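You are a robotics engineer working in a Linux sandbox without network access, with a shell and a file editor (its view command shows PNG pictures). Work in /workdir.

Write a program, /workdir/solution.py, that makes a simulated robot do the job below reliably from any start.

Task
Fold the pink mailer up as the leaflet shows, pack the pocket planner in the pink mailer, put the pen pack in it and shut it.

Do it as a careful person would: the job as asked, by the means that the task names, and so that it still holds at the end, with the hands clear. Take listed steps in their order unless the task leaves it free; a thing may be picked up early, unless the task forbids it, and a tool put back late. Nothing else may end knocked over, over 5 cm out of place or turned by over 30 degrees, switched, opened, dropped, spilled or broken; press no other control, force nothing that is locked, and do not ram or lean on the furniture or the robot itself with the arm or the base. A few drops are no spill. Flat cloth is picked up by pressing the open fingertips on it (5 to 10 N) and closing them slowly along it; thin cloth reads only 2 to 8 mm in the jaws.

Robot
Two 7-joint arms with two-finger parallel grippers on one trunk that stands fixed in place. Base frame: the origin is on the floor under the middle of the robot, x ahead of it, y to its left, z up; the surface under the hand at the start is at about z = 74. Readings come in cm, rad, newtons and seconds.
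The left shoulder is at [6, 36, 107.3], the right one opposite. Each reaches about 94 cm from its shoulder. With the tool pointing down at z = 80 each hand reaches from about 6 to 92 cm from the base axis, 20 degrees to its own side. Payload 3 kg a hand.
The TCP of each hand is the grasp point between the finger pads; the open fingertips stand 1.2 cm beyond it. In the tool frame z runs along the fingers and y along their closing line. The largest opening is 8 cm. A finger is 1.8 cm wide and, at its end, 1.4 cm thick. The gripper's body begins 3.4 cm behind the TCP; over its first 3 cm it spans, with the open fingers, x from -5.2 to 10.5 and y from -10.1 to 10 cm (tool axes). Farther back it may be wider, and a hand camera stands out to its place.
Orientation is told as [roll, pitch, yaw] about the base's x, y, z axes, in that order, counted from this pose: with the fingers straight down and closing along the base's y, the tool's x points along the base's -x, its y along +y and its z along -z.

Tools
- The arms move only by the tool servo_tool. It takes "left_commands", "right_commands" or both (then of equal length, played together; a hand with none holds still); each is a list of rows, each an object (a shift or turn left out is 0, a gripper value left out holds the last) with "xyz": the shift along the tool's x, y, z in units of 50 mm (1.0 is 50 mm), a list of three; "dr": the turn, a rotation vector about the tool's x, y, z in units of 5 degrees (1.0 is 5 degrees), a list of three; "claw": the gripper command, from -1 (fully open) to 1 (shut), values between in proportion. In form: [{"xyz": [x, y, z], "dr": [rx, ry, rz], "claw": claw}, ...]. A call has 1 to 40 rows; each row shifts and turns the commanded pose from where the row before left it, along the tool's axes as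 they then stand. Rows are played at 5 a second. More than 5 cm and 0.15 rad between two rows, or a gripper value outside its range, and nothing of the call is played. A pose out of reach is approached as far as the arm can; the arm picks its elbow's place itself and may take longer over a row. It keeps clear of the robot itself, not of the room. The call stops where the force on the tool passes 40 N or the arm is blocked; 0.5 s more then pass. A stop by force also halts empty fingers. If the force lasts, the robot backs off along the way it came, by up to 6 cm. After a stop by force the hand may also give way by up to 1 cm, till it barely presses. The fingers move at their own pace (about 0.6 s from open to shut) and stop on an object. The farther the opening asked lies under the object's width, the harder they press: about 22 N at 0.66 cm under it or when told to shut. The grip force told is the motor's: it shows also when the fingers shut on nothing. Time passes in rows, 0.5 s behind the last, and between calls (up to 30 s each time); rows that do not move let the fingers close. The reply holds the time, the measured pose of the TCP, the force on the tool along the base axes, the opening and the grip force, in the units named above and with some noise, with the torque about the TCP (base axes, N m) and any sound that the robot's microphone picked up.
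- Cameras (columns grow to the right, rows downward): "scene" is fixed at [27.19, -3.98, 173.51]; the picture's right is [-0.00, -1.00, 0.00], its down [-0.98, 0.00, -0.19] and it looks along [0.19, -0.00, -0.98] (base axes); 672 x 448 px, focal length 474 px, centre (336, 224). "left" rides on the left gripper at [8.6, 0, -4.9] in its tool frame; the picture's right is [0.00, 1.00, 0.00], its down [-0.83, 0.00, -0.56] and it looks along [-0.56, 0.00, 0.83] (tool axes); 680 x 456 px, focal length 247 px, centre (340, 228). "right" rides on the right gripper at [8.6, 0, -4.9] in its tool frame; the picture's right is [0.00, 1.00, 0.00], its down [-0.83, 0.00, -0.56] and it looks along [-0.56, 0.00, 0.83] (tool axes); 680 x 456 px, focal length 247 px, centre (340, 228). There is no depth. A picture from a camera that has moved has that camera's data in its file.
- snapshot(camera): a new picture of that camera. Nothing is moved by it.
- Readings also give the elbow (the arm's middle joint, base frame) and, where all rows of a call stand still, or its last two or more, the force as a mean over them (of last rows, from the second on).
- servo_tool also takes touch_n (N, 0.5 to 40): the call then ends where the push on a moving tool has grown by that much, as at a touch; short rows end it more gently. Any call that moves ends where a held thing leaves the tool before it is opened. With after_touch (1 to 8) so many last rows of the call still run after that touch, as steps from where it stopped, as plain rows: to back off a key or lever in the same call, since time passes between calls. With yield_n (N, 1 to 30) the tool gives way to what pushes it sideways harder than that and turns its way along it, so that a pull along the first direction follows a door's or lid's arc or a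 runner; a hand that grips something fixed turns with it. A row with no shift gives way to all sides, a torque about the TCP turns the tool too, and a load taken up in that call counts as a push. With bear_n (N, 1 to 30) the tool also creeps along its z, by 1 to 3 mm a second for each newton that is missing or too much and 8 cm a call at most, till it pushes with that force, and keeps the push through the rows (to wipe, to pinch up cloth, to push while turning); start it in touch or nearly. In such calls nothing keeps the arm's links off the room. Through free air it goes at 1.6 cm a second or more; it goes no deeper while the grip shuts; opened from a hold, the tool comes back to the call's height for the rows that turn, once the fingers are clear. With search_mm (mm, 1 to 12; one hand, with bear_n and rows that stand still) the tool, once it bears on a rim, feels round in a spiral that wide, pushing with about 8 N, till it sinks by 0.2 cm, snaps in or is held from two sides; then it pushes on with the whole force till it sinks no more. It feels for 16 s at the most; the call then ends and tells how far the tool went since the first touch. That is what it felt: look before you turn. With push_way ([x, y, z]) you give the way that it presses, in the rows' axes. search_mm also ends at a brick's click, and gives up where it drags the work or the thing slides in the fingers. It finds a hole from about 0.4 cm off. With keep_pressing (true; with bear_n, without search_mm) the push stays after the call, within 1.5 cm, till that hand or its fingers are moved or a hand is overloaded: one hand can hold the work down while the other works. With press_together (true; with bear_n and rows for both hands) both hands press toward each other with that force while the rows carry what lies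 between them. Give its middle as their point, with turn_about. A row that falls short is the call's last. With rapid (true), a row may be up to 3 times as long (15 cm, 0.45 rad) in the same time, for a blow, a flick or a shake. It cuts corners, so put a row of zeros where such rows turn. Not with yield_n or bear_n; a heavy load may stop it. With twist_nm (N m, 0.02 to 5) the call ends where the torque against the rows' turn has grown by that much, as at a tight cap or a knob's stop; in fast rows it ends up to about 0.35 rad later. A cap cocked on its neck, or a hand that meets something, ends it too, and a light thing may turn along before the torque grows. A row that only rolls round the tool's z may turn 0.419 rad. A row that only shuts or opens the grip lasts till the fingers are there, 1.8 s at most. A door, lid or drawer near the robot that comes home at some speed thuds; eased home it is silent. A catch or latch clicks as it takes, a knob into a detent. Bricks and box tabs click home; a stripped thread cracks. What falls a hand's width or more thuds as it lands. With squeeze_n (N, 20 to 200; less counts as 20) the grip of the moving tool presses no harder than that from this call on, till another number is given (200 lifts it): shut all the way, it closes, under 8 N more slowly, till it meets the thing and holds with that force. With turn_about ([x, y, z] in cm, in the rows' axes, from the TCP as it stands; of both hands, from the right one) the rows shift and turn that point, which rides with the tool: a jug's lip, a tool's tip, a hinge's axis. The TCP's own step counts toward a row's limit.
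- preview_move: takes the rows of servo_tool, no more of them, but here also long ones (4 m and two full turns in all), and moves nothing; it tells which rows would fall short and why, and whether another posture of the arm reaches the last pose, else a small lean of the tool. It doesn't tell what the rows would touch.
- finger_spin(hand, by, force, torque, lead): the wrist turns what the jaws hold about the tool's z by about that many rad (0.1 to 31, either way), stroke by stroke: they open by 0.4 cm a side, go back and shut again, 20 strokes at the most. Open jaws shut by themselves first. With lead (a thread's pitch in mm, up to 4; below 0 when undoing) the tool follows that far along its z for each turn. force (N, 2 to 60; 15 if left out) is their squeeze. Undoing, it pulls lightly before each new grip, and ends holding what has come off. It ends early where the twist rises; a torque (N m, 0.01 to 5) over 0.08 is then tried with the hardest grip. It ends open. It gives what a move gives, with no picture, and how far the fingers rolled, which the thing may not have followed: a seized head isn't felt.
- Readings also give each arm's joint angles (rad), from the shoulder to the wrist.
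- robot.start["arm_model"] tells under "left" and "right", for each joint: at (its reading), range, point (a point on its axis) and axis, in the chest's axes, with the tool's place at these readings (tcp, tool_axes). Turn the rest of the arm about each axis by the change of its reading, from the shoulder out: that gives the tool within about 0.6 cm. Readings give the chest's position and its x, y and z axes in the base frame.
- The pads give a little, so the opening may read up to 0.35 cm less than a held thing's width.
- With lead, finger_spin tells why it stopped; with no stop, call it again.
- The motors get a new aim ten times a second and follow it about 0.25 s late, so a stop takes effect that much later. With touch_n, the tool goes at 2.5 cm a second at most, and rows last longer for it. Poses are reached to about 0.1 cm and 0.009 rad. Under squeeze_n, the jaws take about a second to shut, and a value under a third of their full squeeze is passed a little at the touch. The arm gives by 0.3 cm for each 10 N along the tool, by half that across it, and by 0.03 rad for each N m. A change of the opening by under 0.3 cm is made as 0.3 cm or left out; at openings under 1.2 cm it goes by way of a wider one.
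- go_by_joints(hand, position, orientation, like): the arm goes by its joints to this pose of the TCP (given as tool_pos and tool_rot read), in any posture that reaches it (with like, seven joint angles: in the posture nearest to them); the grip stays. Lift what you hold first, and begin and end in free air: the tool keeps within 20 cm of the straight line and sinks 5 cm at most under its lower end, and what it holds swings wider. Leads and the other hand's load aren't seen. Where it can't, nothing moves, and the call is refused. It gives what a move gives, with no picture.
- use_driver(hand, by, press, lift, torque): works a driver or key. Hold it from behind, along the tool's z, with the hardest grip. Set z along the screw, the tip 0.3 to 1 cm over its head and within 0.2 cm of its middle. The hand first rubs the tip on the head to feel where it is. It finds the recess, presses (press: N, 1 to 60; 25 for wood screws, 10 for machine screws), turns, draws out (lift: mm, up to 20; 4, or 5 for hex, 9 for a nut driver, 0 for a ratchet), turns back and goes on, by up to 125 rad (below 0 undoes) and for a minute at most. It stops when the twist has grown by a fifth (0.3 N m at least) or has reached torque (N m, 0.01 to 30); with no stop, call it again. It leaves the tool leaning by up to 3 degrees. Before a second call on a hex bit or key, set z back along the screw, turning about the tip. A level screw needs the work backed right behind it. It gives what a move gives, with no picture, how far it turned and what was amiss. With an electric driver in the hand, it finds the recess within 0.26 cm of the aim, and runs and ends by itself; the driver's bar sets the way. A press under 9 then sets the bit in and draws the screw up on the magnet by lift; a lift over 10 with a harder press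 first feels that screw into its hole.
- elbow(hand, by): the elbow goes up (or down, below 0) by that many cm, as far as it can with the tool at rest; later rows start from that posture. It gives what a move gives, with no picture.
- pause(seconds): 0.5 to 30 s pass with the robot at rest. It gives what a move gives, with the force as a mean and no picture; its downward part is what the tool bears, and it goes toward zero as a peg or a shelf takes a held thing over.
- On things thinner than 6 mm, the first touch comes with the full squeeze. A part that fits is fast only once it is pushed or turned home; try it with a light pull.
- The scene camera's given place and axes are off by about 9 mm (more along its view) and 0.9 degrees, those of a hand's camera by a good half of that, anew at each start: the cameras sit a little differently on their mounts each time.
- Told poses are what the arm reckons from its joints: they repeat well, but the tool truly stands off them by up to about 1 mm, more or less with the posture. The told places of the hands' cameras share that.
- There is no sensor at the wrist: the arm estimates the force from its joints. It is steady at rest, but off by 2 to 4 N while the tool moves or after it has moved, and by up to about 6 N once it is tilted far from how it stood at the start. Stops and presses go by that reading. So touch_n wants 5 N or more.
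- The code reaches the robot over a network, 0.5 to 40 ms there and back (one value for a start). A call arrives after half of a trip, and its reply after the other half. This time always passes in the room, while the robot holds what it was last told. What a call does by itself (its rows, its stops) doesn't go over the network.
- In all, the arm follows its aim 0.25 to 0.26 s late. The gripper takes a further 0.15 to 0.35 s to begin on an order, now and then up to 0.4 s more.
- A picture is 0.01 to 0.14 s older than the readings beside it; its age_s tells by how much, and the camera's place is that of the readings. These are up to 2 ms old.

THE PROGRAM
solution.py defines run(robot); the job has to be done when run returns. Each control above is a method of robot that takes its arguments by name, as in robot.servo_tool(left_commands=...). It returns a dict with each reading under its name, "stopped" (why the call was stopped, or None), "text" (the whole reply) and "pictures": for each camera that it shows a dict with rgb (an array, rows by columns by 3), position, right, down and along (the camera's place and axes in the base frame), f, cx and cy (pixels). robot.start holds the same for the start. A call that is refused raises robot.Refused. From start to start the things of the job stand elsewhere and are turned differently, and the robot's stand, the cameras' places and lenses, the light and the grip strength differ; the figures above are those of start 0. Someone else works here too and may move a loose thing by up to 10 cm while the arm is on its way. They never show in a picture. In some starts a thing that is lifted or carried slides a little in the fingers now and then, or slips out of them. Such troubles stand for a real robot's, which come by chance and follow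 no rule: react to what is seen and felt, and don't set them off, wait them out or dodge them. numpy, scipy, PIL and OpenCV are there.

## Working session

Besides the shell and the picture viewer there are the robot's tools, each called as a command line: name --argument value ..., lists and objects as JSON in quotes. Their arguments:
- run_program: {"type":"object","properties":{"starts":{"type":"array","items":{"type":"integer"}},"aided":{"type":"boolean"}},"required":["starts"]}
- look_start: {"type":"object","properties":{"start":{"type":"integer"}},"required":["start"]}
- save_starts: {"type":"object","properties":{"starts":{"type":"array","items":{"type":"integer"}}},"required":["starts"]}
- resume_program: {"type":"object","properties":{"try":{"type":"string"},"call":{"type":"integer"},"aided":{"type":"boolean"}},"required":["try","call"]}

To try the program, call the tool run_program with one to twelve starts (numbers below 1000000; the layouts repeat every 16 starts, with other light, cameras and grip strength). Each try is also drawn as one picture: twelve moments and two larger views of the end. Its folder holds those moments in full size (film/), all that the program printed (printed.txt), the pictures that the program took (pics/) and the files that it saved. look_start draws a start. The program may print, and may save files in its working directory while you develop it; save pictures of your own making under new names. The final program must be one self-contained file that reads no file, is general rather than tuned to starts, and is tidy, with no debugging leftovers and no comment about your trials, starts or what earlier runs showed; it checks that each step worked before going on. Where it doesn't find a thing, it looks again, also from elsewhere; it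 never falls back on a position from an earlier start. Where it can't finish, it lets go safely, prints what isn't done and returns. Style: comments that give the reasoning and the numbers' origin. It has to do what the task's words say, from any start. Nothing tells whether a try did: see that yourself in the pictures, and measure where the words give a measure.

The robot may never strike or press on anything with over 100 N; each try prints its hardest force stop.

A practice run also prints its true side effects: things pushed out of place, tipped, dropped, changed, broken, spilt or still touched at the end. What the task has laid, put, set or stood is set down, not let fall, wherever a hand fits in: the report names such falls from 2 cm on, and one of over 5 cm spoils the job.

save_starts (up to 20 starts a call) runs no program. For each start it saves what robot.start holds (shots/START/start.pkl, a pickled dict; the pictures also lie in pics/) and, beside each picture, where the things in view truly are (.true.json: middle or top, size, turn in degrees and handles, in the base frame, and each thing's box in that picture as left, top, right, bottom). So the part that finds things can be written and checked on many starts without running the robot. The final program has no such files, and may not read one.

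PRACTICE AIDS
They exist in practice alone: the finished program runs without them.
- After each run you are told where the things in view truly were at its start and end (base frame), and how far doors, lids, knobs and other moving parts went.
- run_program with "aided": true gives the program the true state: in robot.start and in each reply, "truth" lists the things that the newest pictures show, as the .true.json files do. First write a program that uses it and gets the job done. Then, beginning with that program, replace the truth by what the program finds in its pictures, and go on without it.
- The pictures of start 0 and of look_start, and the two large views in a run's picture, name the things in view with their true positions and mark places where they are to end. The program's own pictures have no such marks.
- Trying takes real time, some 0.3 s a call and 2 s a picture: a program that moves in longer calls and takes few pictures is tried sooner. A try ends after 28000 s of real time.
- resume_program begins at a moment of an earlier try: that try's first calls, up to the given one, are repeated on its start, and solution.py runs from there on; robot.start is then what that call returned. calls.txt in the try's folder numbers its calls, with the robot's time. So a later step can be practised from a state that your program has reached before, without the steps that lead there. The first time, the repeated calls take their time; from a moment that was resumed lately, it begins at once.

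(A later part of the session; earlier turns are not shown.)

```bash
cd /workdir && cat p/d_arms.py p/e_worker.py p/h_run.py
```

```text
# ---------------------------------------------------------------- moving

OWN = {'left': 1, 'right': -1}          # the side that is a hand's own, of the robot and of the mailer
OTHER = {'left': 'right', 'right': 'left'}
SHOULDER = {'left': V(6, 36, 107.3), 'right': V(6, -36, 107.3)}
ELBOW_OUT = {'left': 58, 'right': -38}  # y of an elbow that is kept out of the other arm's way
ELBOW_LIMIT = -39                       # the room's wall is close on the right: that elbow stays about as far in as its shoulder


def easy_heading(hand, place):
    """The camera's heading at which the last joint is in the middle of its range (a fit to the arm's model)."""
    return 180 - 50 * OWN[hand] + 1.3 * azimuth(place - SHOULDER[hand])


def twist(hand, waypoint):
    return abs(wrap(azimuth(waypoint[1][:, 0]) - easy_heading(hand, waypoint[0])))


def rotation_vector(matrix):
    return Rotation.from_matrix(matrix).as_rotvec(degrees=True)


class Arms:
    """Takes the hands through waypoints and keeps the newest reading."""

    def __init__(self, robot):
        self.robot, self.reading, self.model = robot, robot.start, robot.start['arm_model']
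        self.aim = {hand: self.pose(hand) for hand in HANDS}
        self.clicks = 0

    def call(self, tool, **arguments):
        try:
            self.reading = self.reading | getattr(self.robot, tool)(**arguments)
        except self.robot.Refused as refusal:
            raise Trouble(f'{tool} was refused: {refusal}') from None
        self.clicks += self.reading['text'].count('click')

    def pose(self, hand):
        return V(*self.reading[hand + '_tool_pos']), Rotation.from_euler('xyz', self.reading[hand + '_tool_rot']).as_matrix() @ DOWN

    def tip(self, hand, spot=(0, 0, 0)):
        place, tool = self.pose(hand)
        return place + tool @ (V(*spot) + V(0, 0, TIP))

    def gap(self, hand):
        return self.reading[hand + '_finger_gap']

    def load(self, hand):
        return self.reading[hand + '_wrist_force'][2]

    def pause(self, seconds):
        self.call('pause', seconds=seconds)

    def go(self, ways, step=4., turn=7.4, hold=0, loose=False, **options):
        """Straight through the waypoints, in rows of at most step and turn, and hold more rows at rest.

        Two hands keep pace with each other. A stop is trouble, unless the move is loose."""
        poses, rows = {hand: self.aim[hand] for hand in ways}, []
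        for goals in zip(*ways.values()):
            legs = {hand: (place - poses[hand][0], rotation_vector(poses[hand][1].T @ tool), gap)
                    for hand, (place, tool, gap) in zip(ways, goals)}
            count = int(np.ceil(max(1, *(max(np.linalg.norm(shift) / step, np.linalg.norm(spin) / turn) - 1e-6
                                         for shift, spin, _ in legs.values()))))
            for _ in range(count):
                row = {}
                for hand, (shift, spin, gap) in legs.items():
                    place, tool = poses[hand]
                    row[hand] = {'xyz': list(tool.T @ shift / count / 5), 'dr': list(spin / count / 5)}
                    if gap is not None:
                        row[hand]['claw'] = float(1 - gap / 4)
                    poses[hand] = place + shift / count, tool @ turned(spin / count)
                rows.append((row, dict(poses)))
        rows += [({hand: {} for hand in ways}, poses)] * hold
        for first in range(0, len(rows), 40):
            part = rows[first:first + 40]
            self.call('servo_tool', **{hand + '_commands': [row[hand] for row, _ in part] for hand in ways}, **options)
            self.aim.update(part[-1][1])
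            if self.reading['stopped'] or 'out of reach' in self.reading['text']:
                self.aim.update({hand: self.pose(hand) for hand in ways})
                if not loose:
                    raise Trouble(self.reading['stopped'] or 'a pose is out of reach')
                break

    def move(self, hand, *way, **options):
        self.go({hand: way}, **options)

    def shifted(self, hand, up=0, back=0, gap=None):
        """Waypoint above the present one, or behind it along the fingers."""
        place, tool = self.aim[hand]
        return place + V(0, 0, up) - back * tool[:, 2], tool, gap

    def forward(self, hand, joints):
        """TCP, tool axes and elbow at these joint angles."""
        arm, matrix, shift = self.model[hand], V(*self.reading['chest axes']).T, V(*self.reading['chest position'])
        turns = Rotation.from_rotvec(V(*arm['axis']) * (joints - arm['at'])[:, None]).as_matrix()
        points = []
        for turn, point in zip(turns, V(*arm['point'])):
            points.append(shift + matrix @ point)
            shift, matrix = points[-1] - matrix @ turn @ point, matrix @ turn
        return shift + matrix @ arm['tcp'], matrix @ V(*arm['tool_axes']).T, points[3]

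    def posture(self, hand, place, tool, out=False, near=None):
        """Joint angles for a pose, away from their limits: with the elbow upright or out, or close to near."""
        low, high = V(*self.model[hand]['range']).T

        def misfit(joints):
            at, matrix, elbow = self.forward(hand, joints)
            wish = .5 * (joints - near) if near is not None else .04 * (elbow[1] - ELBOW_OUT[hand]) if out else .3 * joints[2]
            return np.r_[2 * (at - place), rotation_vector(matrix @ tool.T), wish, ((2 * joints - low - high) / (high - low)) ** 9,
                         .3 * max(0, ELBOW_LIMIT - elbow[1]), .05 * joints[[0, 2, 4]]]

        # The search starts from an arm that points at the wrist, with the last joint in each third of its range.
        facing = -np.radians(azimuth(place - 20 * tool[:, 2] - SHOULDER[hand]))
        swing = out * {'left': 1.2, 'right': .5}[hand]
        seeds = [near] if near is not None else [V(facing - swing, .5, swing, 1.9, 0, 1, last) for last in (-2.5, -.8, .9)]
        fits = [least_squares(misfit, np.clip(seed, low + .1, high - .1), bounds=(low + .05, high - .05), max_nfev=40, ftol=1e-4)
                for seed in seeds]
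        return min(fits, key=lambda result: result.cost).x

    def by_joints(self, hand, place, tool, joints):
        """Goes into a posture. Where the joints' way would bow over 3.5 cm off the straight line, it is split."""
        start, middle = self.aim[hand][0], (V(*self.reading[hand + '_joint angles']) + joints) / 2
        at, matrix, _ = self.forward(hand, middle)
        line = place - start
        on_line = start + line * np.clip((at - start) @ line / (line @ line + 1), .3, .7)
        if np.linalg.norm(at - on_line) > 3.5 and np.abs(joints - middle).max() > .15:
            self.by_joints(hand, on_line, matrix, self.posture(hand, on_line, matrix, near=middle))
            return self.by_joints(hand, place, tool, joints)
        try:
            self.call('go_by_joints', hand=hand, position=list(place), like=list(joints),
                      orientation=list(Rotation.from_matrix(tool @ DOWN).as_euler('xyz')))
        except Trouble:     # it wants more room round the robot than rows do
            return self.move(hand, (place, tool, None))
        self.aim[hand] = self.pose(hand) if self.reading['stopped'] else (place, tool)
        if self.reading['stopped']:
            raise Trouble(self.reading['stopped'])

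    def travel(self, hand, waypoint, out=False):
        """Through free air into a chosen posture, since rows alone let the joints drift into their limits."""
        place, tool, gap = waypoint
        self.by_joints(hand, place, tool, self.posture(hand, place, tool, out))
        if gap is not None and abs(gap - self.gap(hand)) > .2:
            self.move(hand, waypoint)

    def elbow_out(self, hand):
        height = self.forward(hand, self.posture(hand, *self.aim[hand], out=True))[2][2]
        self.call('elbow', hand=hand, by=float(height - self.reading[hand + '_elbow'][2]))


# ---------------------------------------------------------------- looking

MIDDLE = V(0, 4.5, 0)                   # of the flat blank, which lies within 23 cm of this point
CAMERA = V(8.6, 0, -4.9 - TIP)          # from between the fingertips
GAZE = 24                               # between the fingers and the middle of what the camera sees beside them
WORLD = on_table(0, 0)


def watch(frame, target, heading, tilt, distance):
    """Waypoint for a look at target, from this heading and tilt off the vertical."""
    return frame(target, axes(heading, tilt - GAZE), 8, CAMERA + distance * V(-sin(GAZE), 0, cos(GAZE)))


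class Worker(Arms):
    """The arms, with what is known of the cameras, the mailer and the place to work at."""

    def __init__(self, robot):
        super().__init__(robot)
        self.mounts = {hand: np.zeros(6) for hand in HANDS}
        self.state = {}
        self.depth = self.left = None   # the bare table's far end, and the y at which the blank is worked
        self.holder = None              # the hand that grips the front wall

    @property
    def box(self):
        return on_table(self.state['x'], self.state['y'], self.state['yaw'])

    def side(self, hand):
        """The mailer's frame, mirrored so that x points to the hand's side."""
        return self.box.side(OWN[hand])

    def angle(self, panel):
        return self.state.get(panel, 0)

    def view(self, hand):
        self.call('snapshot', camera=hand)
        blocks = []
        for each in HANDS:
            (place, tool), (fingers, body) = self.pose(each), hand_blocks(self.gap(each))
            blocks += [corners @ tool.T + place for corners in (fingers if each == hand else fingers + body)]
        return View(self.reading['pictures'][hand], self.mounts[hand], blocks)

    def park(self, hand):
        """Up and out to the hand's own side, where it hides nothing."""
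        self.travel(hand, WORLD((45, 8 + 38 * OWN[hand], 30), axes(180), 8))

    def over_blank(self, hand, turn, tilt, across=0):
        line = (self.box.point(MIDDLE) - SHOULDER[hand]) * (1, 1, 0)
        middle = SHOULDER[hand] * (1, 1, 0) + line * min(1, 64 / np.linalg.norm(line))      # within easy reach
        heading = easy_heading(hand, middle) + turn
        return watch(WORLD, middle + Rz(heading) @ V(0, across, 0), heading, tilt, 34)

    def lookouts(self, hand):
        """Places to see the mailer from. The raised lid is seen from the side and front, so that the leaflet's pink
        drawings aren't behind it."""
        if self.angle('back') < 45:
            return [self.over_blank(hand, *shot) for shot in ((0, 24), (50, 35), (-50, 35))]
        return [watch(self.side(hand), (0, 2, 8), heading, tilt, 36) for heading, tilt in ((-20, 56), (10, 45), (-40, 50))]

    def look(self, *hands, panels=()):
        """Finds the mailer and the angles of these panels again, from one lookout of each hand after another."""
        views = []
        for number in range(3):
            for hand in hands:
                self.travel(hand, self.lookouts(hand)[number], out=self.angle('back') > 45)
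            views += [self.view(hand) for hand in hands]
            if self.recognise(views, panels):
                return
        raise Trouble('the mailer is not to be seen as it should be')

    def recognise(self, views, panels=()):
        """Fits the mailer where it was, and else where the newest views have most pink."""
        fits = [fit_mailer(views, self.state, panels)]
        for view in views[-2:]:
            if max(agreement for _, agreement in fits) < .8:
                patch = largest_patch((view.shares['pink'] > .5) & view.clear)
                moved = search(view, MAILER, self.state, patch, self.state['yaw'] + np.arange(-60, 61, 10))
                fits.append(fit_mailer(views, moved, panels))
        state, self.agreement = max(fits, key=lambda entry: entry[1])
        if self.agreement > .7:
            self.state = state
        return self.agreement > .7

    def confirm(self, *hands):
        """A last look from where the hands are, as the mailer may have been moved while they came."""
        before = self.box
        if not self.recognise([self.view(hand) for hand in hands]) or np.linalg.norm(before.local(self.box.point(MIDDLE)) - MIDDLE) > 1:
            raise Trouble('the mailer has moved')

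    def find_blank(self):
        """Looks straight down on the table before the robot, then on its parts. Returns the view that shows the blank."""
        for spot in ((55, 10, 0), (55, 25, 0), (50, -2, 0), (65, 12, 0)):
            self.travel('left', watch(WORLD, spot, 180, 8, 40))
            view = self.view('left')
            patch = largest_patch((view.shares['pink'] > .5) & view.clear)
            if patch.sum() > 5000:
                state = fit([view], MAILER, search(view, MAILER, self.state, patch, range(0, 360, 10)), PLACE)[0]
                if overlap(view, MAILER, state, patch) > .85:
                    self.state = state
                    return view
        raise Trouble('the mailer is not to be found')

    def calibrate(self):
        """Views of the blank tell how the cameras sit on their mounts: as told, they put it up to 1.3 cm off. A step
        sideways shows a mount's turn, and views from different sides show its shift."""
        views = []
        for hand in HANDS:
            for shot in ((0, 24, 14), (0, 24, -14), (50, 35), (0, 52), (-50, 35)):
                self.travel(hand, self.over_blank(hand, *shot))
                views.append(self.view(hand))
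            self.park(hand)
        state, agreement = fit(views, MAILER, self.state, PLACE, (20, 10, 5, 4, 4), list(self.mounts.values()))
        if agreement < .82:
            self.mounts = {hand: np.zeros(6) for hand in HANDS}
            raise Trouble('the views of the blank disagree')
        self.state = state

    def find_item(self, item):
        """Looks over the table to the right of the mailer, then round about."""
        for spot in ((56, -28, 0), (48, -18, 0), (66, -18, 0), (48, -36, 0), (66, -36, 0)):
            self.travel('right', watch(WORLD, spot, 210, 15, 34))
            state = spot_item(self.view('right'), item, TABLE + .4)
            if state:
                return state
        raise Trouble(f'the {item.name} is not to be found')


# ---------------------------------------------------------------- the job

STEPS = [('finding the things', survey), ('raising the front wall', raise_front), ('raising the back wall', raise_back),
         ('creasing the walls', crease_walls),
         ('folding the left back ear', fold_ear, 'left', 1), ('folding the left front ear', fold_ear, 'left', -1),
         ('folding the right back ear', fold_ear, 'right', 1), ('folding the right front ear', fold_ear, 'right', -1),
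         ('folding the left side wall', roll_side, 'left'), ('folding the right side wall', roll_side, 'right'),
         ('setting the box by the tray', set_for_packing),
         ('bending the wings', start_wings), ('creasing the wings', crease_wings), ('folding the tuck', fold_tuck),
         ('packing the pocket planner', pack, PLANNER, 3.8, (0, .45, 3.05), 17, 8),
         ('packing the pen pack', pack, PENS, 3.3, (.3, .8, 3.6), 0, 13.5),
         ('raising the lid', raise_lid), ('shutting the lid', shut)]


def stand_back(bot):
    """Lets go of everything and draws both hands out along their fingers."""
    bot.holder = None
    for hand in HANDS:
        if bot.tip(hand)[2] < TABLE + 23:
            bot.move(hand, bot.shifted(hand, gap=min(8, bot.gap(hand) + 2)), hold=1, loose=True)
            bot.move(hand, bot.shifted(hand, back=7), step=1.5, loose=True)
            bot.move(hand, bot.shifted(hand, up=max(0, TABLE + 25 - bot.tip(hand)[2])), step=2.5, loose=True)


def run(robot):
    bot = Worker(robot)
    for number, (name, step, *arguments) in enumerate(STEPS):
        for _ in range(3):
            try:
                step(bot, *arguments)
                break
            except Trouble as trouble:
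                print(f'Trouble while {name}: {trouble}.')
                stand_back(bot)
        else:
            print('Not done:', ', '.join(left[0] for left in STEPS[number:]) + '.')
            return
    for hand in HANDS:
        bot.park(hand)
    print('The mailer is folded, packed and shut.')
```

```bash
cd /workdir && cat p/f_walls.py
```

```text
# ---------------------------------------------------------------- the flat blank
# A crease springs back by 35 to 55 degrees, more the farther it is bent, and eases while it is held. So every panel is
# bent well past where it is to stay and kept there for some seconds.
# A finger is 1.8 wide and 1.4 thick, which gives the .9 and .7 in the moves below. The arm gives 1 cm to 25 N.

# The blank is worked with its front wall toward the left hand, and the box with its front away from the robot: each hand
# then has one side to itself, and the lid leans back toward the robot, clear of the leaflet.
FLAT_YAW, WALL_YAW, PACK_YAW = 178, 97, 90
TOE = V(-.9, 0, 0)      # the edge of the fingertips that faces away from the camera


def survey(bot):
    """Sets the cameras right and sees how much room the leaflet and the items' tray leave."""
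    bot.park('right')
    bot.depth = free_depth(bot.find_blank())
    bot.calibrate()
    tray = np.mean([bot.find_item(item)['y'] for item in (PLANNER, PENS)])
    bot.left = np.clip(tray + 41.5, 18, 22)     # the blank's radius, the tray's, and room for the right hand's camera


def site(bot, room, inward=0):
    """Where to work: 55 cm out suits both arms, if that leaves this much room before the leaflet."""
    return V(min(55, bot.depth - room), bot.left - inward)


def flat_site(bot, yaw, *touched):
    """The blank's frame at the site: its edge 2 cm from the leaflet at least, and the spots that a hand touches 9 cm."""
    ahead = [MAILER.corners({'x': 0, 'y': 0, 'yaw': yaw})[:, 0].max() + 2] + [(Rz(yaw) @ spot)[0] + 9 for spot in touched]
    return on_table(*site(bot, max(ahead) - (Rz(yaw) @ MIDDLE)[0]), yaw).child(-MIDDLE)


def expect(bot, panel, low, high):
    if not low <= bot.angle(panel) <= high:
        raise Trouble(f'{panel} stands at {bot.angle(panel):.0f} degrees')


def slide_blank(bot, turn):
    """One stroke: the shut hands stand in two opposite notches of the blank, bring it to the site and turn it there."""
    yaw, strokes = bot.state['yaw'], []
    for s in (1, -1):
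        notches = V(-14.6 * s, -7.2, 0), V(8.85 * s, 22.7, 0)   # beside a front ear and beside the tuck, 3 mm clear
        for left, right in (notches, notches[::-1]):
            # Beyond these slants of the line between the hands, one arm comes in the other's way.
            slant = wrap(yaw + azimuth(left - right) - 90)
            part = np.clip(slant + turn, -68, 45) - slant
            if -72 <= slant <= 49:
                strokes.append((abs(part) - .05 * abs(slant + part + 10), part, {'left': left, 'right': right}))
    _, part, notch = max(strokes, key=lambda stroke: stroke[0])
    frames = [bot.box] + [flat_site(bot, yaw + angle, *notch.values()) for angle in span(0, part, 5)]
    heading = {hand: min((0, 180), key=lambda choice: max(twist(hand, frame(notch[hand], axes(choice))) for frame in frames))
               for hand in HANDS}

    def standing(hand, frame, height, out):
        # Upright, a hand reaches 80 cm from its shoulder; leaning back toward it, 8 cm more.
        line = frame.local(SHOULDER[hand]) - notch[hand]
        tool = axes(heading[hand], np.clip(2 * (np.hypot(*line[:2]) - 72), 0, 24), azimuth(line))
        return frame(notch[hand] + out * np.sign(notch[hand]) + V(0, 0, height + np.abs(tool[2, :2]) @ (.9, 1.4)), tool, 0)

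    def both(frames, height, out=0):
        return {hand: [standing(hand, frame, height, out) for frame in frames] for hand in HANDS}

    for hand in HANDS:
        bot.travel(hand, both(frames[:1], 12)[hand][0])
    bot.confirm(*HANDS)
    frames[0] = bot.box
    bot.go(both(frames[:1], .8))
    bot.go(both(frames[:1], .12), step=.4)
    bot.go(both(frames[1:], .12), step=.7)
    bot.go(both(frames[-1:], .4, 1), step=.5)
    bot.go(both(frames[-1:], 12, 1))
    bot.state.update(x=frames[-1].origin[0], y=frames[-1].origin[1], yaw=yaw + part)


def lay_out(bot):
    for _ in range(6):
        bot.park('right')
        bot.look('left', panels=['front'] if bot.angle('front') else [])
        turn = wrap(FLAT_YAW - bot.state['yaw'])
        if abs(turn) < 6 and np.linalg.norm(bot.box.origin - flat_site(bot, FLAT_YAW).origin) < 2.5:
            return
        slide_blank(bot, turn)
    raise Trouble('the blank does not come to the site')


def hold_down(bot, spot, lean, force):
    """The open right hand presses the blank on the table, leaning away from where the left one works."""
    tool, place = axes(90, lean), V(*spot, BOARD + .9 * sin(lean))
    bot.move('right', bot.box(place + V(0, 0, 8), tool, 6), bot.box(place + V(0, 0, .8), tool))
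    bot.move('right', bot.box(place - V(0, 0, force / 25), tool), step=.4)


def lift_edge(bot):
    """Gets a finger under the front wall. One finger presses against the cut edge, which is all that friction needs to
    raise it by a centimetre. The hand then swivels, so that the other finger comes under the wall and takes it on."""
    hinge, width, bite, gap = bot.box.child((0, -END, 0)), 5.75, .4, 6.5
    pusher, lifter = TOE - V(0, gap / 2 + .7, 0), TOE + V(0, gap / 2 + .7, -.55)

    def at(finger, angle, radius, up, roll, swivel, lean=-12):
        place = V(-finger[1], -radius * cos(angle), radius * sin(angle) + up)
        return hinge(place, Rz(swivel) @ Ry(-roll) @ axes(-90, lean), gap, finger)

    bot.move('left', *[at(pusher, 0, width + .6, up, -4, 6) for up in (3, .5)])
    bot.move('left', at(pusher, 0, width + .6, -.1, -4, 6), at(pusher, 0, width - bite, -.05, -4, 6), step=.25)
    bot.move('left', *[at(pusher, 8 * t, width - bite, 0, 5 * t - 4, 6) for t in (.25, .5, .75, 1)])
    # Where the finger has come to tells the edge's true radius, and how far the arm sags under its load.
    reached = hinge.local(bot.tip('left', pusher))
    radius, sag = np.hypot(*reached[1:]) - bite - .08, (width - bite) * sin(8) - reached[2]
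    first = np.degrees(.95 / width)
    bot.move('left', *[at(pusher, first, radius, sag, 4, swivel) for swivel in (6, 3, 1, -1)])
    way = []
    for angle in span(first, 55, 2.5):
        fade = np.interp(angle, (30, 50), (1, 0))
        way.append(at(lifter, angle, radius + np.interp(angle, (25, 45), (-.15, .15)), sag * fade, 4 * fade,
                      np.interp(angle, (first, first + 6), (-2, -6)) * fade, np.interp(angle, (20, 55), (-12, 40))))
    bot.move('left', *way, turn=5.2)


def raise_front(bot):
    def behind_wall(first, last):
        return [bot.box((0, -END - 4.8 * cos(a) - HALF * sin(a), HALF + 4.8 * sin(a) - HALF * cos(a)), axes(-90, 40), None, TOE)
                for a in span(first, last, 5)]

    lay_out(bot)
    if bot.angle('front') > 60:
        return
    bot.travel('left', bot.box((0, -20, 15), axes(-90), 6.5))
    bot.travel('right', bot.box((0, 10, 15), axes(90)))
    bot.confirm('left')
    hold_down(bot, (0, 2.5), 22, 25)
    bot.confirm('left')
    lift_edge(bot)
    bot.move('left', *behind_wall(60, 125))
    bot.pause(3)
    bot.move('left', *behind_wall(120, 65), bot.box((0, -6, 9), axes(-90, 20)), bot.box((0, -14, 16), axes(-90)))
    bot.move('right', bot.shifted('right', 1.5), bot.shifted('right', 8), bot.box((0, 10, 15), axes(90)), step=2)
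    bot.park('right')
    bot.state['front'] = 75
    bot.look('left', panels=['front'])
    expect(bot, 'front', 55, 100)


# ---------------------------------------------------------------- holding the mailer by its front wall

def on_wall(side, gap=None, out=0, wall=90, lean=25, height=3.25):
    """The grip on the front wall: off its middle and leaning outward, which leaves the other side to the other hand."""
    tool = axes(0, lean)
    return side.child((5, -END, HALF), Rx(90 - wall))(V(0, 0, height) - out * tool[:, 2], tool, gap)


def check_board(bot, hand):
    if not BOARD - .15 < bot.gap(hand) < BOARD + .2:
        raise Trouble(f'the {hand} hand does not hold the board')


def pinch(bot, hand):
    bot.move(hand, bot.shifted(hand, gap=0), hold=3)
    check_board(bot, hand)


def let_go(bot):
    hand, bot.holder = bot.holder, None
    bot.move(hand, bot.shifted(hand, gap=2.5), hold=1, loose=True)
    bot.move(hand, bot.shifted(hand, back=6), (bot.side(hand).point((19, -6, 16)), bot.aim[hand][1], None))


def take_hold(bot, hand):
    """This hand grips the front wall, and then the other one lets go of it."""
    if bot.holder == hand:
        return
    bot.look(hand, *[OTHER[hand]] * (not bot.holder), panels=['front', 'back', 'lid'])
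    side, wall = bot.side(hand), bot.angle('front')
    bot.travel(hand, on_wall(side, 2.5 if bot.holder else 4, 16, wall), out=True)
    bot.move(hand, on_wall(side, None, 0, wall), step=2.5)
    pinch(bot, hand)
    if bot.holder:
        let_go(bot)
    bot.holder = hand
    bot.move(hand, on_wall(side))
    bot.state['front'] = 90


def carry(bot, place, yaw):
    """The holder slides the mailer to another place."""
    start, (tcp, tool) = bot.box, bot.aim[bot.holder]
    first, goal = V(*[bot.state[key] for key in PLACE]), V(*place, yaw)
    goal[2] = first[2] + wrap(yaw - first[2])
    way = []
    for t, up in [(t, .4) for t in span(0, 1, .2)] + [(1, 0)]:
        frame = on_table(*(first + (goal - first) * t))
        way.append((frame.point(start.local(tcp) + V(0, 0, up)), frame.matrix @ start.matrix.T @ tool, None))
    bot.move(bot.holder, *way, step=2.5)
    check_board(bot, bot.holder)
    bot.state.update(zip(PLACE, goal))


def raise_back(bot):
    """The right hand holds the lid down while the left one swings the floor up by the front wall, and on over the back
    wall once the right hand has gone. When the floor comes down again, back wall and lid rise."""
    def swung(back, front, slack, gap=None, out=0):
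        # slack keeps the grip a little inside its circle, so that it doesn't drag the lid from under the right hand
        floor = box.child((0, END, HALF), Rx(-back)).child((0, slack - END, -HALF))
        return on_wall(floor, gap, out, front, 13, 2.5)

    def swing(*keys):
        bot.move('left', *[swung(*key) for key in blend(keys, 5)])
        check_board(bot, 'left')

    lay_out(bot)
    front = bot.angle('front')
    bot.travel('right', bot.box((3, 25, 15), axes(90)))
    box = bot.box
    bot.travel('left', swung(0, front, 0, 4, 8))
    bot.confirm('right')
    box = bot.box
    bot.move('left', swung(0, front, 0))
    pinch(bot, 'left')
    bot.holder = 'left'
    hold_down(bot, (1, 20.7), 20, 22)
    # The front wall folds out as the floor rises, so that the hand stays above the table and within reach.
    swing((0, front, 0), (10, 75, .3), (25, 70, .35), (45, 45, .3), (65, 10, .25), (95, -20, .25))
    bot.move('right', box((1, 21.5, 3.5), axes(90, 20)), box((1, 45, 14), axes(90, 20)))
    swing((95, -20, .25), (115, -10, .3), (137, -5, .35))
    bot.pause(8)
    swing((137, -5, .35), (100, 0, .1), (80, 15, 0), (40, 55, 0), (0, 90, 0))
    bot.state.update(front=90, back=70)
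    carry(bot, site(bot, 21, 3), WALL_YAW)
    bot.look('right', panels=['back', 'lid'])
    expect(bot, 'back', 55, 100)


def crease_walls(bot):
    """Both walls still lean out, and so the corners of their ears would stick up and jam the side walls. The right hand
    pins the mailer by its flat side, and the left one pushes each wall far enough over to stay upright."""
    def pinning(up):
        return bot.side('right')((18.5, 0, BOARD + .9 * sin(10) + up), axes(0, 10), 7)

    def pushing(end, y, z, lean):
        return bot.box((-2.5, end * y, z), axes(90 * end, lean), 6, TOE)

    def behind(end, angle, radius, lean):
        # While the front wall lies flatter than the finger leans, the finger's side takes it by the edge.
        below = 1.2 * (angle < 90 - lean and end < 0)
        return pushing(end, END + (radius + below) * cos(angle) + HALF * sin(angle) - below * sin(lean),
                       HALF + (radius + below) * sin(angle) - HALF * cos(angle) - below * cos(lean), lean)

    bot.travel('right', pinning(12), out=True)
    bot.move('right', pinning(.8))
    bot.move('right', pinning(-1.05), step=.4)
    if bot.holder:
        let_go(bot)
    # At first the hand's body pushes the lid; the fingers take over low down before the lid's own crease would give.
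    clear = END + 21.7 * cos(min(bot.angle('back'), 85)) + 3.8
    bot.travel('left', bot.box((14, 4, 27), axes(45), 6))
    bot.travel('left', pushing(1, clear, 24, 25))
    bot.move('left', pushing(1, clear, 8, 25))
    way = [behind(1, *key) for key in blend([(85, 7.5, 25), (105, 7.5, 25), (130, 5.5, 22), (BACK_MAX, 5, 12)], 5)]
    bot.move('left', *way, step=1.5)
    bot.pause(5)
    bot.move('left', *way[::-1], pushing(1, 12, 8, 25), step=1)
    bot.move('left', pushing(1, 12, 26, 25))
    bot.travel('left', pushing(-1, 11, 25, 10), out=True)
    way = [behind(-1, angle, 4.55, np.interp(angle, (80, 130), (10, 30))) for angle in span(20, FRONT_MAX, 5)]
    bot.move('left', *way)
    bot.pause(5)
    bot.move('left', *way[:9:-1], pushing(-1, 9, 14, 10), bot.box((22, -8, 16), axes(-90, 10)))
    bot.move('right', pinning(1.5), pinning(12), step=2)
    bot.state.update(front=88, back=88)
    bot.look(*HANDS, panels=['front', 'back', 'lid'])
    expect(bot, 'front', 78, 105)
    expect(bot, 'back', 83, 100)


BACK_MAX, FRONT_MAX = 150, 150


def ready(bot, hand, *panels):
    """Before this hand works on its side: the other one holds the mailer at the site, and it has been looked at."""
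    take_hold(bot, OTHER[hand])
    bot.look(hand, panels=['back', 'lid', *panels])
    if np.linalg.norm(bot.box.origin[:2] - site(bot, 21, 3)) > 2 or abs(wrap(bot.state['yaw'] - WALL_YAW)) > 4:
        bot.park(hand)
        carry(bot, site(bot, 21, 3), WALL_YAW)
        bot.look(hand, panels=['back', 'lid', *panels])
    return bot.side(hand)


# ---------------------------------------------------------------- ears and side walls

def fold_ear(bot, hand, end):
    """The open hand's inner finger sweeps the ear (end: -1 front, 1 back) round; the other one passes outside the box.
    The lid's wing is right above a back ear, so there the hand reaches in from the side and then leans away from it."""
    def behind(angle, out=0):
        heading = np.interp(angle, (-25, 15, 55), (0, -40, -90)) if end > 0 else -90
        tool = axes(heading, np.interp(angle, (50, 90), (35, 31)) if end > 0 else 0)
        along, inward = V(cos(angle), -end * sin(angle), 0), V(-sin(angle), -end * cos(angle), 0)
        clear = HALF + .9 * abs(sin(angle + heading)) + .7 * abs(cos(angle + heading))
        radius = np.interp(angle, (30, 90), (4, 3.7))
        return side(V(EAR_X, hinge, 2.8) + radius * along - clear * inward - out * tool[:, 2], tool, 8, V(0, 4.7, 0))

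    wall = 'back' if end > 0 else 'front'
    ear = wall + ' ear', OWN[hand]
    side = ready(bot, hand, ear)
    hinge = end * (END + 2.8 / np.tan(np.radians(bot.angle(wall))))     # at the fingers' height
    first = -32 if end > 0 else max(bot.angle(ear), -5) - 15
    bot.travel(hand, behind(first, 11), out=True)
    bot.move(hand, *[behind(angle) for angle in span(first, 160, 7.5)])
    bot.pause(2)
    bot.move(hand, *[behind(angle) for angle in span(160, 62, 7.5)])
    bot.move(hand, bot.shifted(hand, up=8))
    bot.state[ear] = 90
    bot.look(hand, panels=['back', 'lid', ear])
    expect(bot, ear, 70, 115)


def right_back_wall(bot, hand, side):
    """Folding the ears has pushed the back wall out, so that their corners stick up where the side wall's top is to lie.
    A finger draws the ear forward and down by its top edge, which is 5.6 high when the wall is upright."""
    way = [side((EAR_X, y, z), axes(-90, 35), 8, V(.9, 4.7, 0)) for y, z in ((2, 12), (3.6, 7.5), (3.6, 5.6), (2.6, 5), (2.1, 4.9))]
    bot.travel(hand, way[0], out=True)
    bot.move(hand, *way[1:], step=1)
    bot.pause(5)
    bot.move(hand, bot.shifted(hand, up=2), side((21, -2, 13), axes(-90, 20)))


def on_inner(outer, roll, radius):
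    """Point on the inner wall's outer face; roll is the sum of the two creases at the side wall's top."""
    def toward(angle):
        return V(cos(angle), 0, sin(angle))

    return V(SIDE, 0, HALF) + WALL * toward(outer) + ROLL * toward(outer + roll / 2) + radius * toward(outer + roll) \
        + HALF * toward(outer + roll - 90)


def roll_side(bot, hand):
    """The holder tips the mailer so that a finger gets under the side's end. The finger lifts the side up and over the ears.
    Then one finger stays behind the outer wall, and the other one pushes the inner wall down and draws it in."""
    def tipped(angle):
        return side.child((-rest, 0, 0), Ry(-angle)).child((rest, 0, 0))

    def finger(frame, place, lean, gap, edge=1.4):
        return frame(place, axes(-90 + .5 * max(lean - 10, 0), lean, 0), gap, V(0, gap / 2 + edge, 0))

    side, holder, reach = ready(bot, hand), OTHER[hand], 21.07
    first = not bot.angle(('outer', OWN[holder]))
    if first:
        right_back_wall(bot, hand, side)
    rest = SIDE + (WALL if first else HALF)     # the crease that the tipped mailer rests on
    tip = np.degrees(7 / (reach + rest))
    end = side.local(tipped(tip).point((reach, 0, 0)))
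    bot.travel(hand, finger(side, end + V(2.5, 0, 9), 35, 0), out=True)
    bot.go({holder: [on_wall(tipped(tip).side(-1))], hand: [finger(side, end + V(2.5, 0, 5), 35, 0)]})
    check_board(bot, holder)
    bot.move(hand, finger(side, end + V(1.5, 0, -2.2), 35, 0), finger(side, end + V(-.9, 0, -2.2), 35, 0), step=1)
    keys = blend([(tip, 5, 0), (tip / 2, 25, 8), (0, 50, 20), (0, 75, 35)], 5)
    bot.go({holder: [on_wall(tipped(angle).side(-1)) for angle, _, _ in keys],
            hand: [finger(tipped(angle), on_inner(outer, roll, 4.4), np.interp(outer, (40, 75), (35, 10)), 0) for angle, outer, roll in keys]})
    bot.move(hand, *[finger(side, on_inner(outer, roll, 4.4), lean, gap)
                     for outer, roll, lean, gap in blend([(75, 35, 10, 0), (90, 50, 0, 6), (90, 90, 0, 7)], 5)])
    if hand == 'right':
        bot.elbow_out(hand)
    way = []
    for down in span(0, 60, 7.5):
        place = on_inner(90, 90 + down, np.interp(down, (0, 30, 60), (3.4, 4.2, 3.7)))
        way.append(finger(side, place, 0, np.interp(down, (0, 45, 60), (7, 10.3 - place[0], 9.8 - place[0])) if down else 7, 0))
    bot.move(hand, *way[:5], step=.5)
    bot.move(hand, *way[5:], step=.5)
    check_board(bot, holder)
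    latch_side(bot, hand, side)


def latch_side(bot, hand, side):
    """With the fingers astride the side wall, they pinch the inner wall in and the palm presses the top down, till both
    tabs have clicked into their slots."""
    def at(x, height, gap=None):
        return side((x, 0, height), axes(-90), gap)

    def work(*way, **options):
        bot.move(hand, *way, loose=True, **options)

    middle, goal = SIDE - ROLL / 2, bot.clicks + 2
    work(at(7.9, 2.8, 3.6), at(7.9, 2.7, 3), at(7.9, 2.6, 2.3), step=.3, hold=1)
    for _ in range(6):
        work(at(8.3, 2.2, 1.5), at(middle, 2.2, .9), step=.15, hold=4)
        work(at(middle, .7), step=.3, hold=5)
        work(at(middle, .7, 1.6), hold=3)
        work(at(middle, .6), hold=3)
        work(at(middle, 2.3, 2.3), step=.4)
        if bot.clicks >= goal:
            break
    bot.move(hand, at(middle, 9))
    bot.travel(hand, side((21, -5, 16), axes(-90)))
    bot.state.update({(panel, OWN[hand]): 90 for panel in ('outer', 'top', 'inner')}, back=89)
    if bot.clicks < goal:
        raise Trouble('the tabs have not clicked')
```

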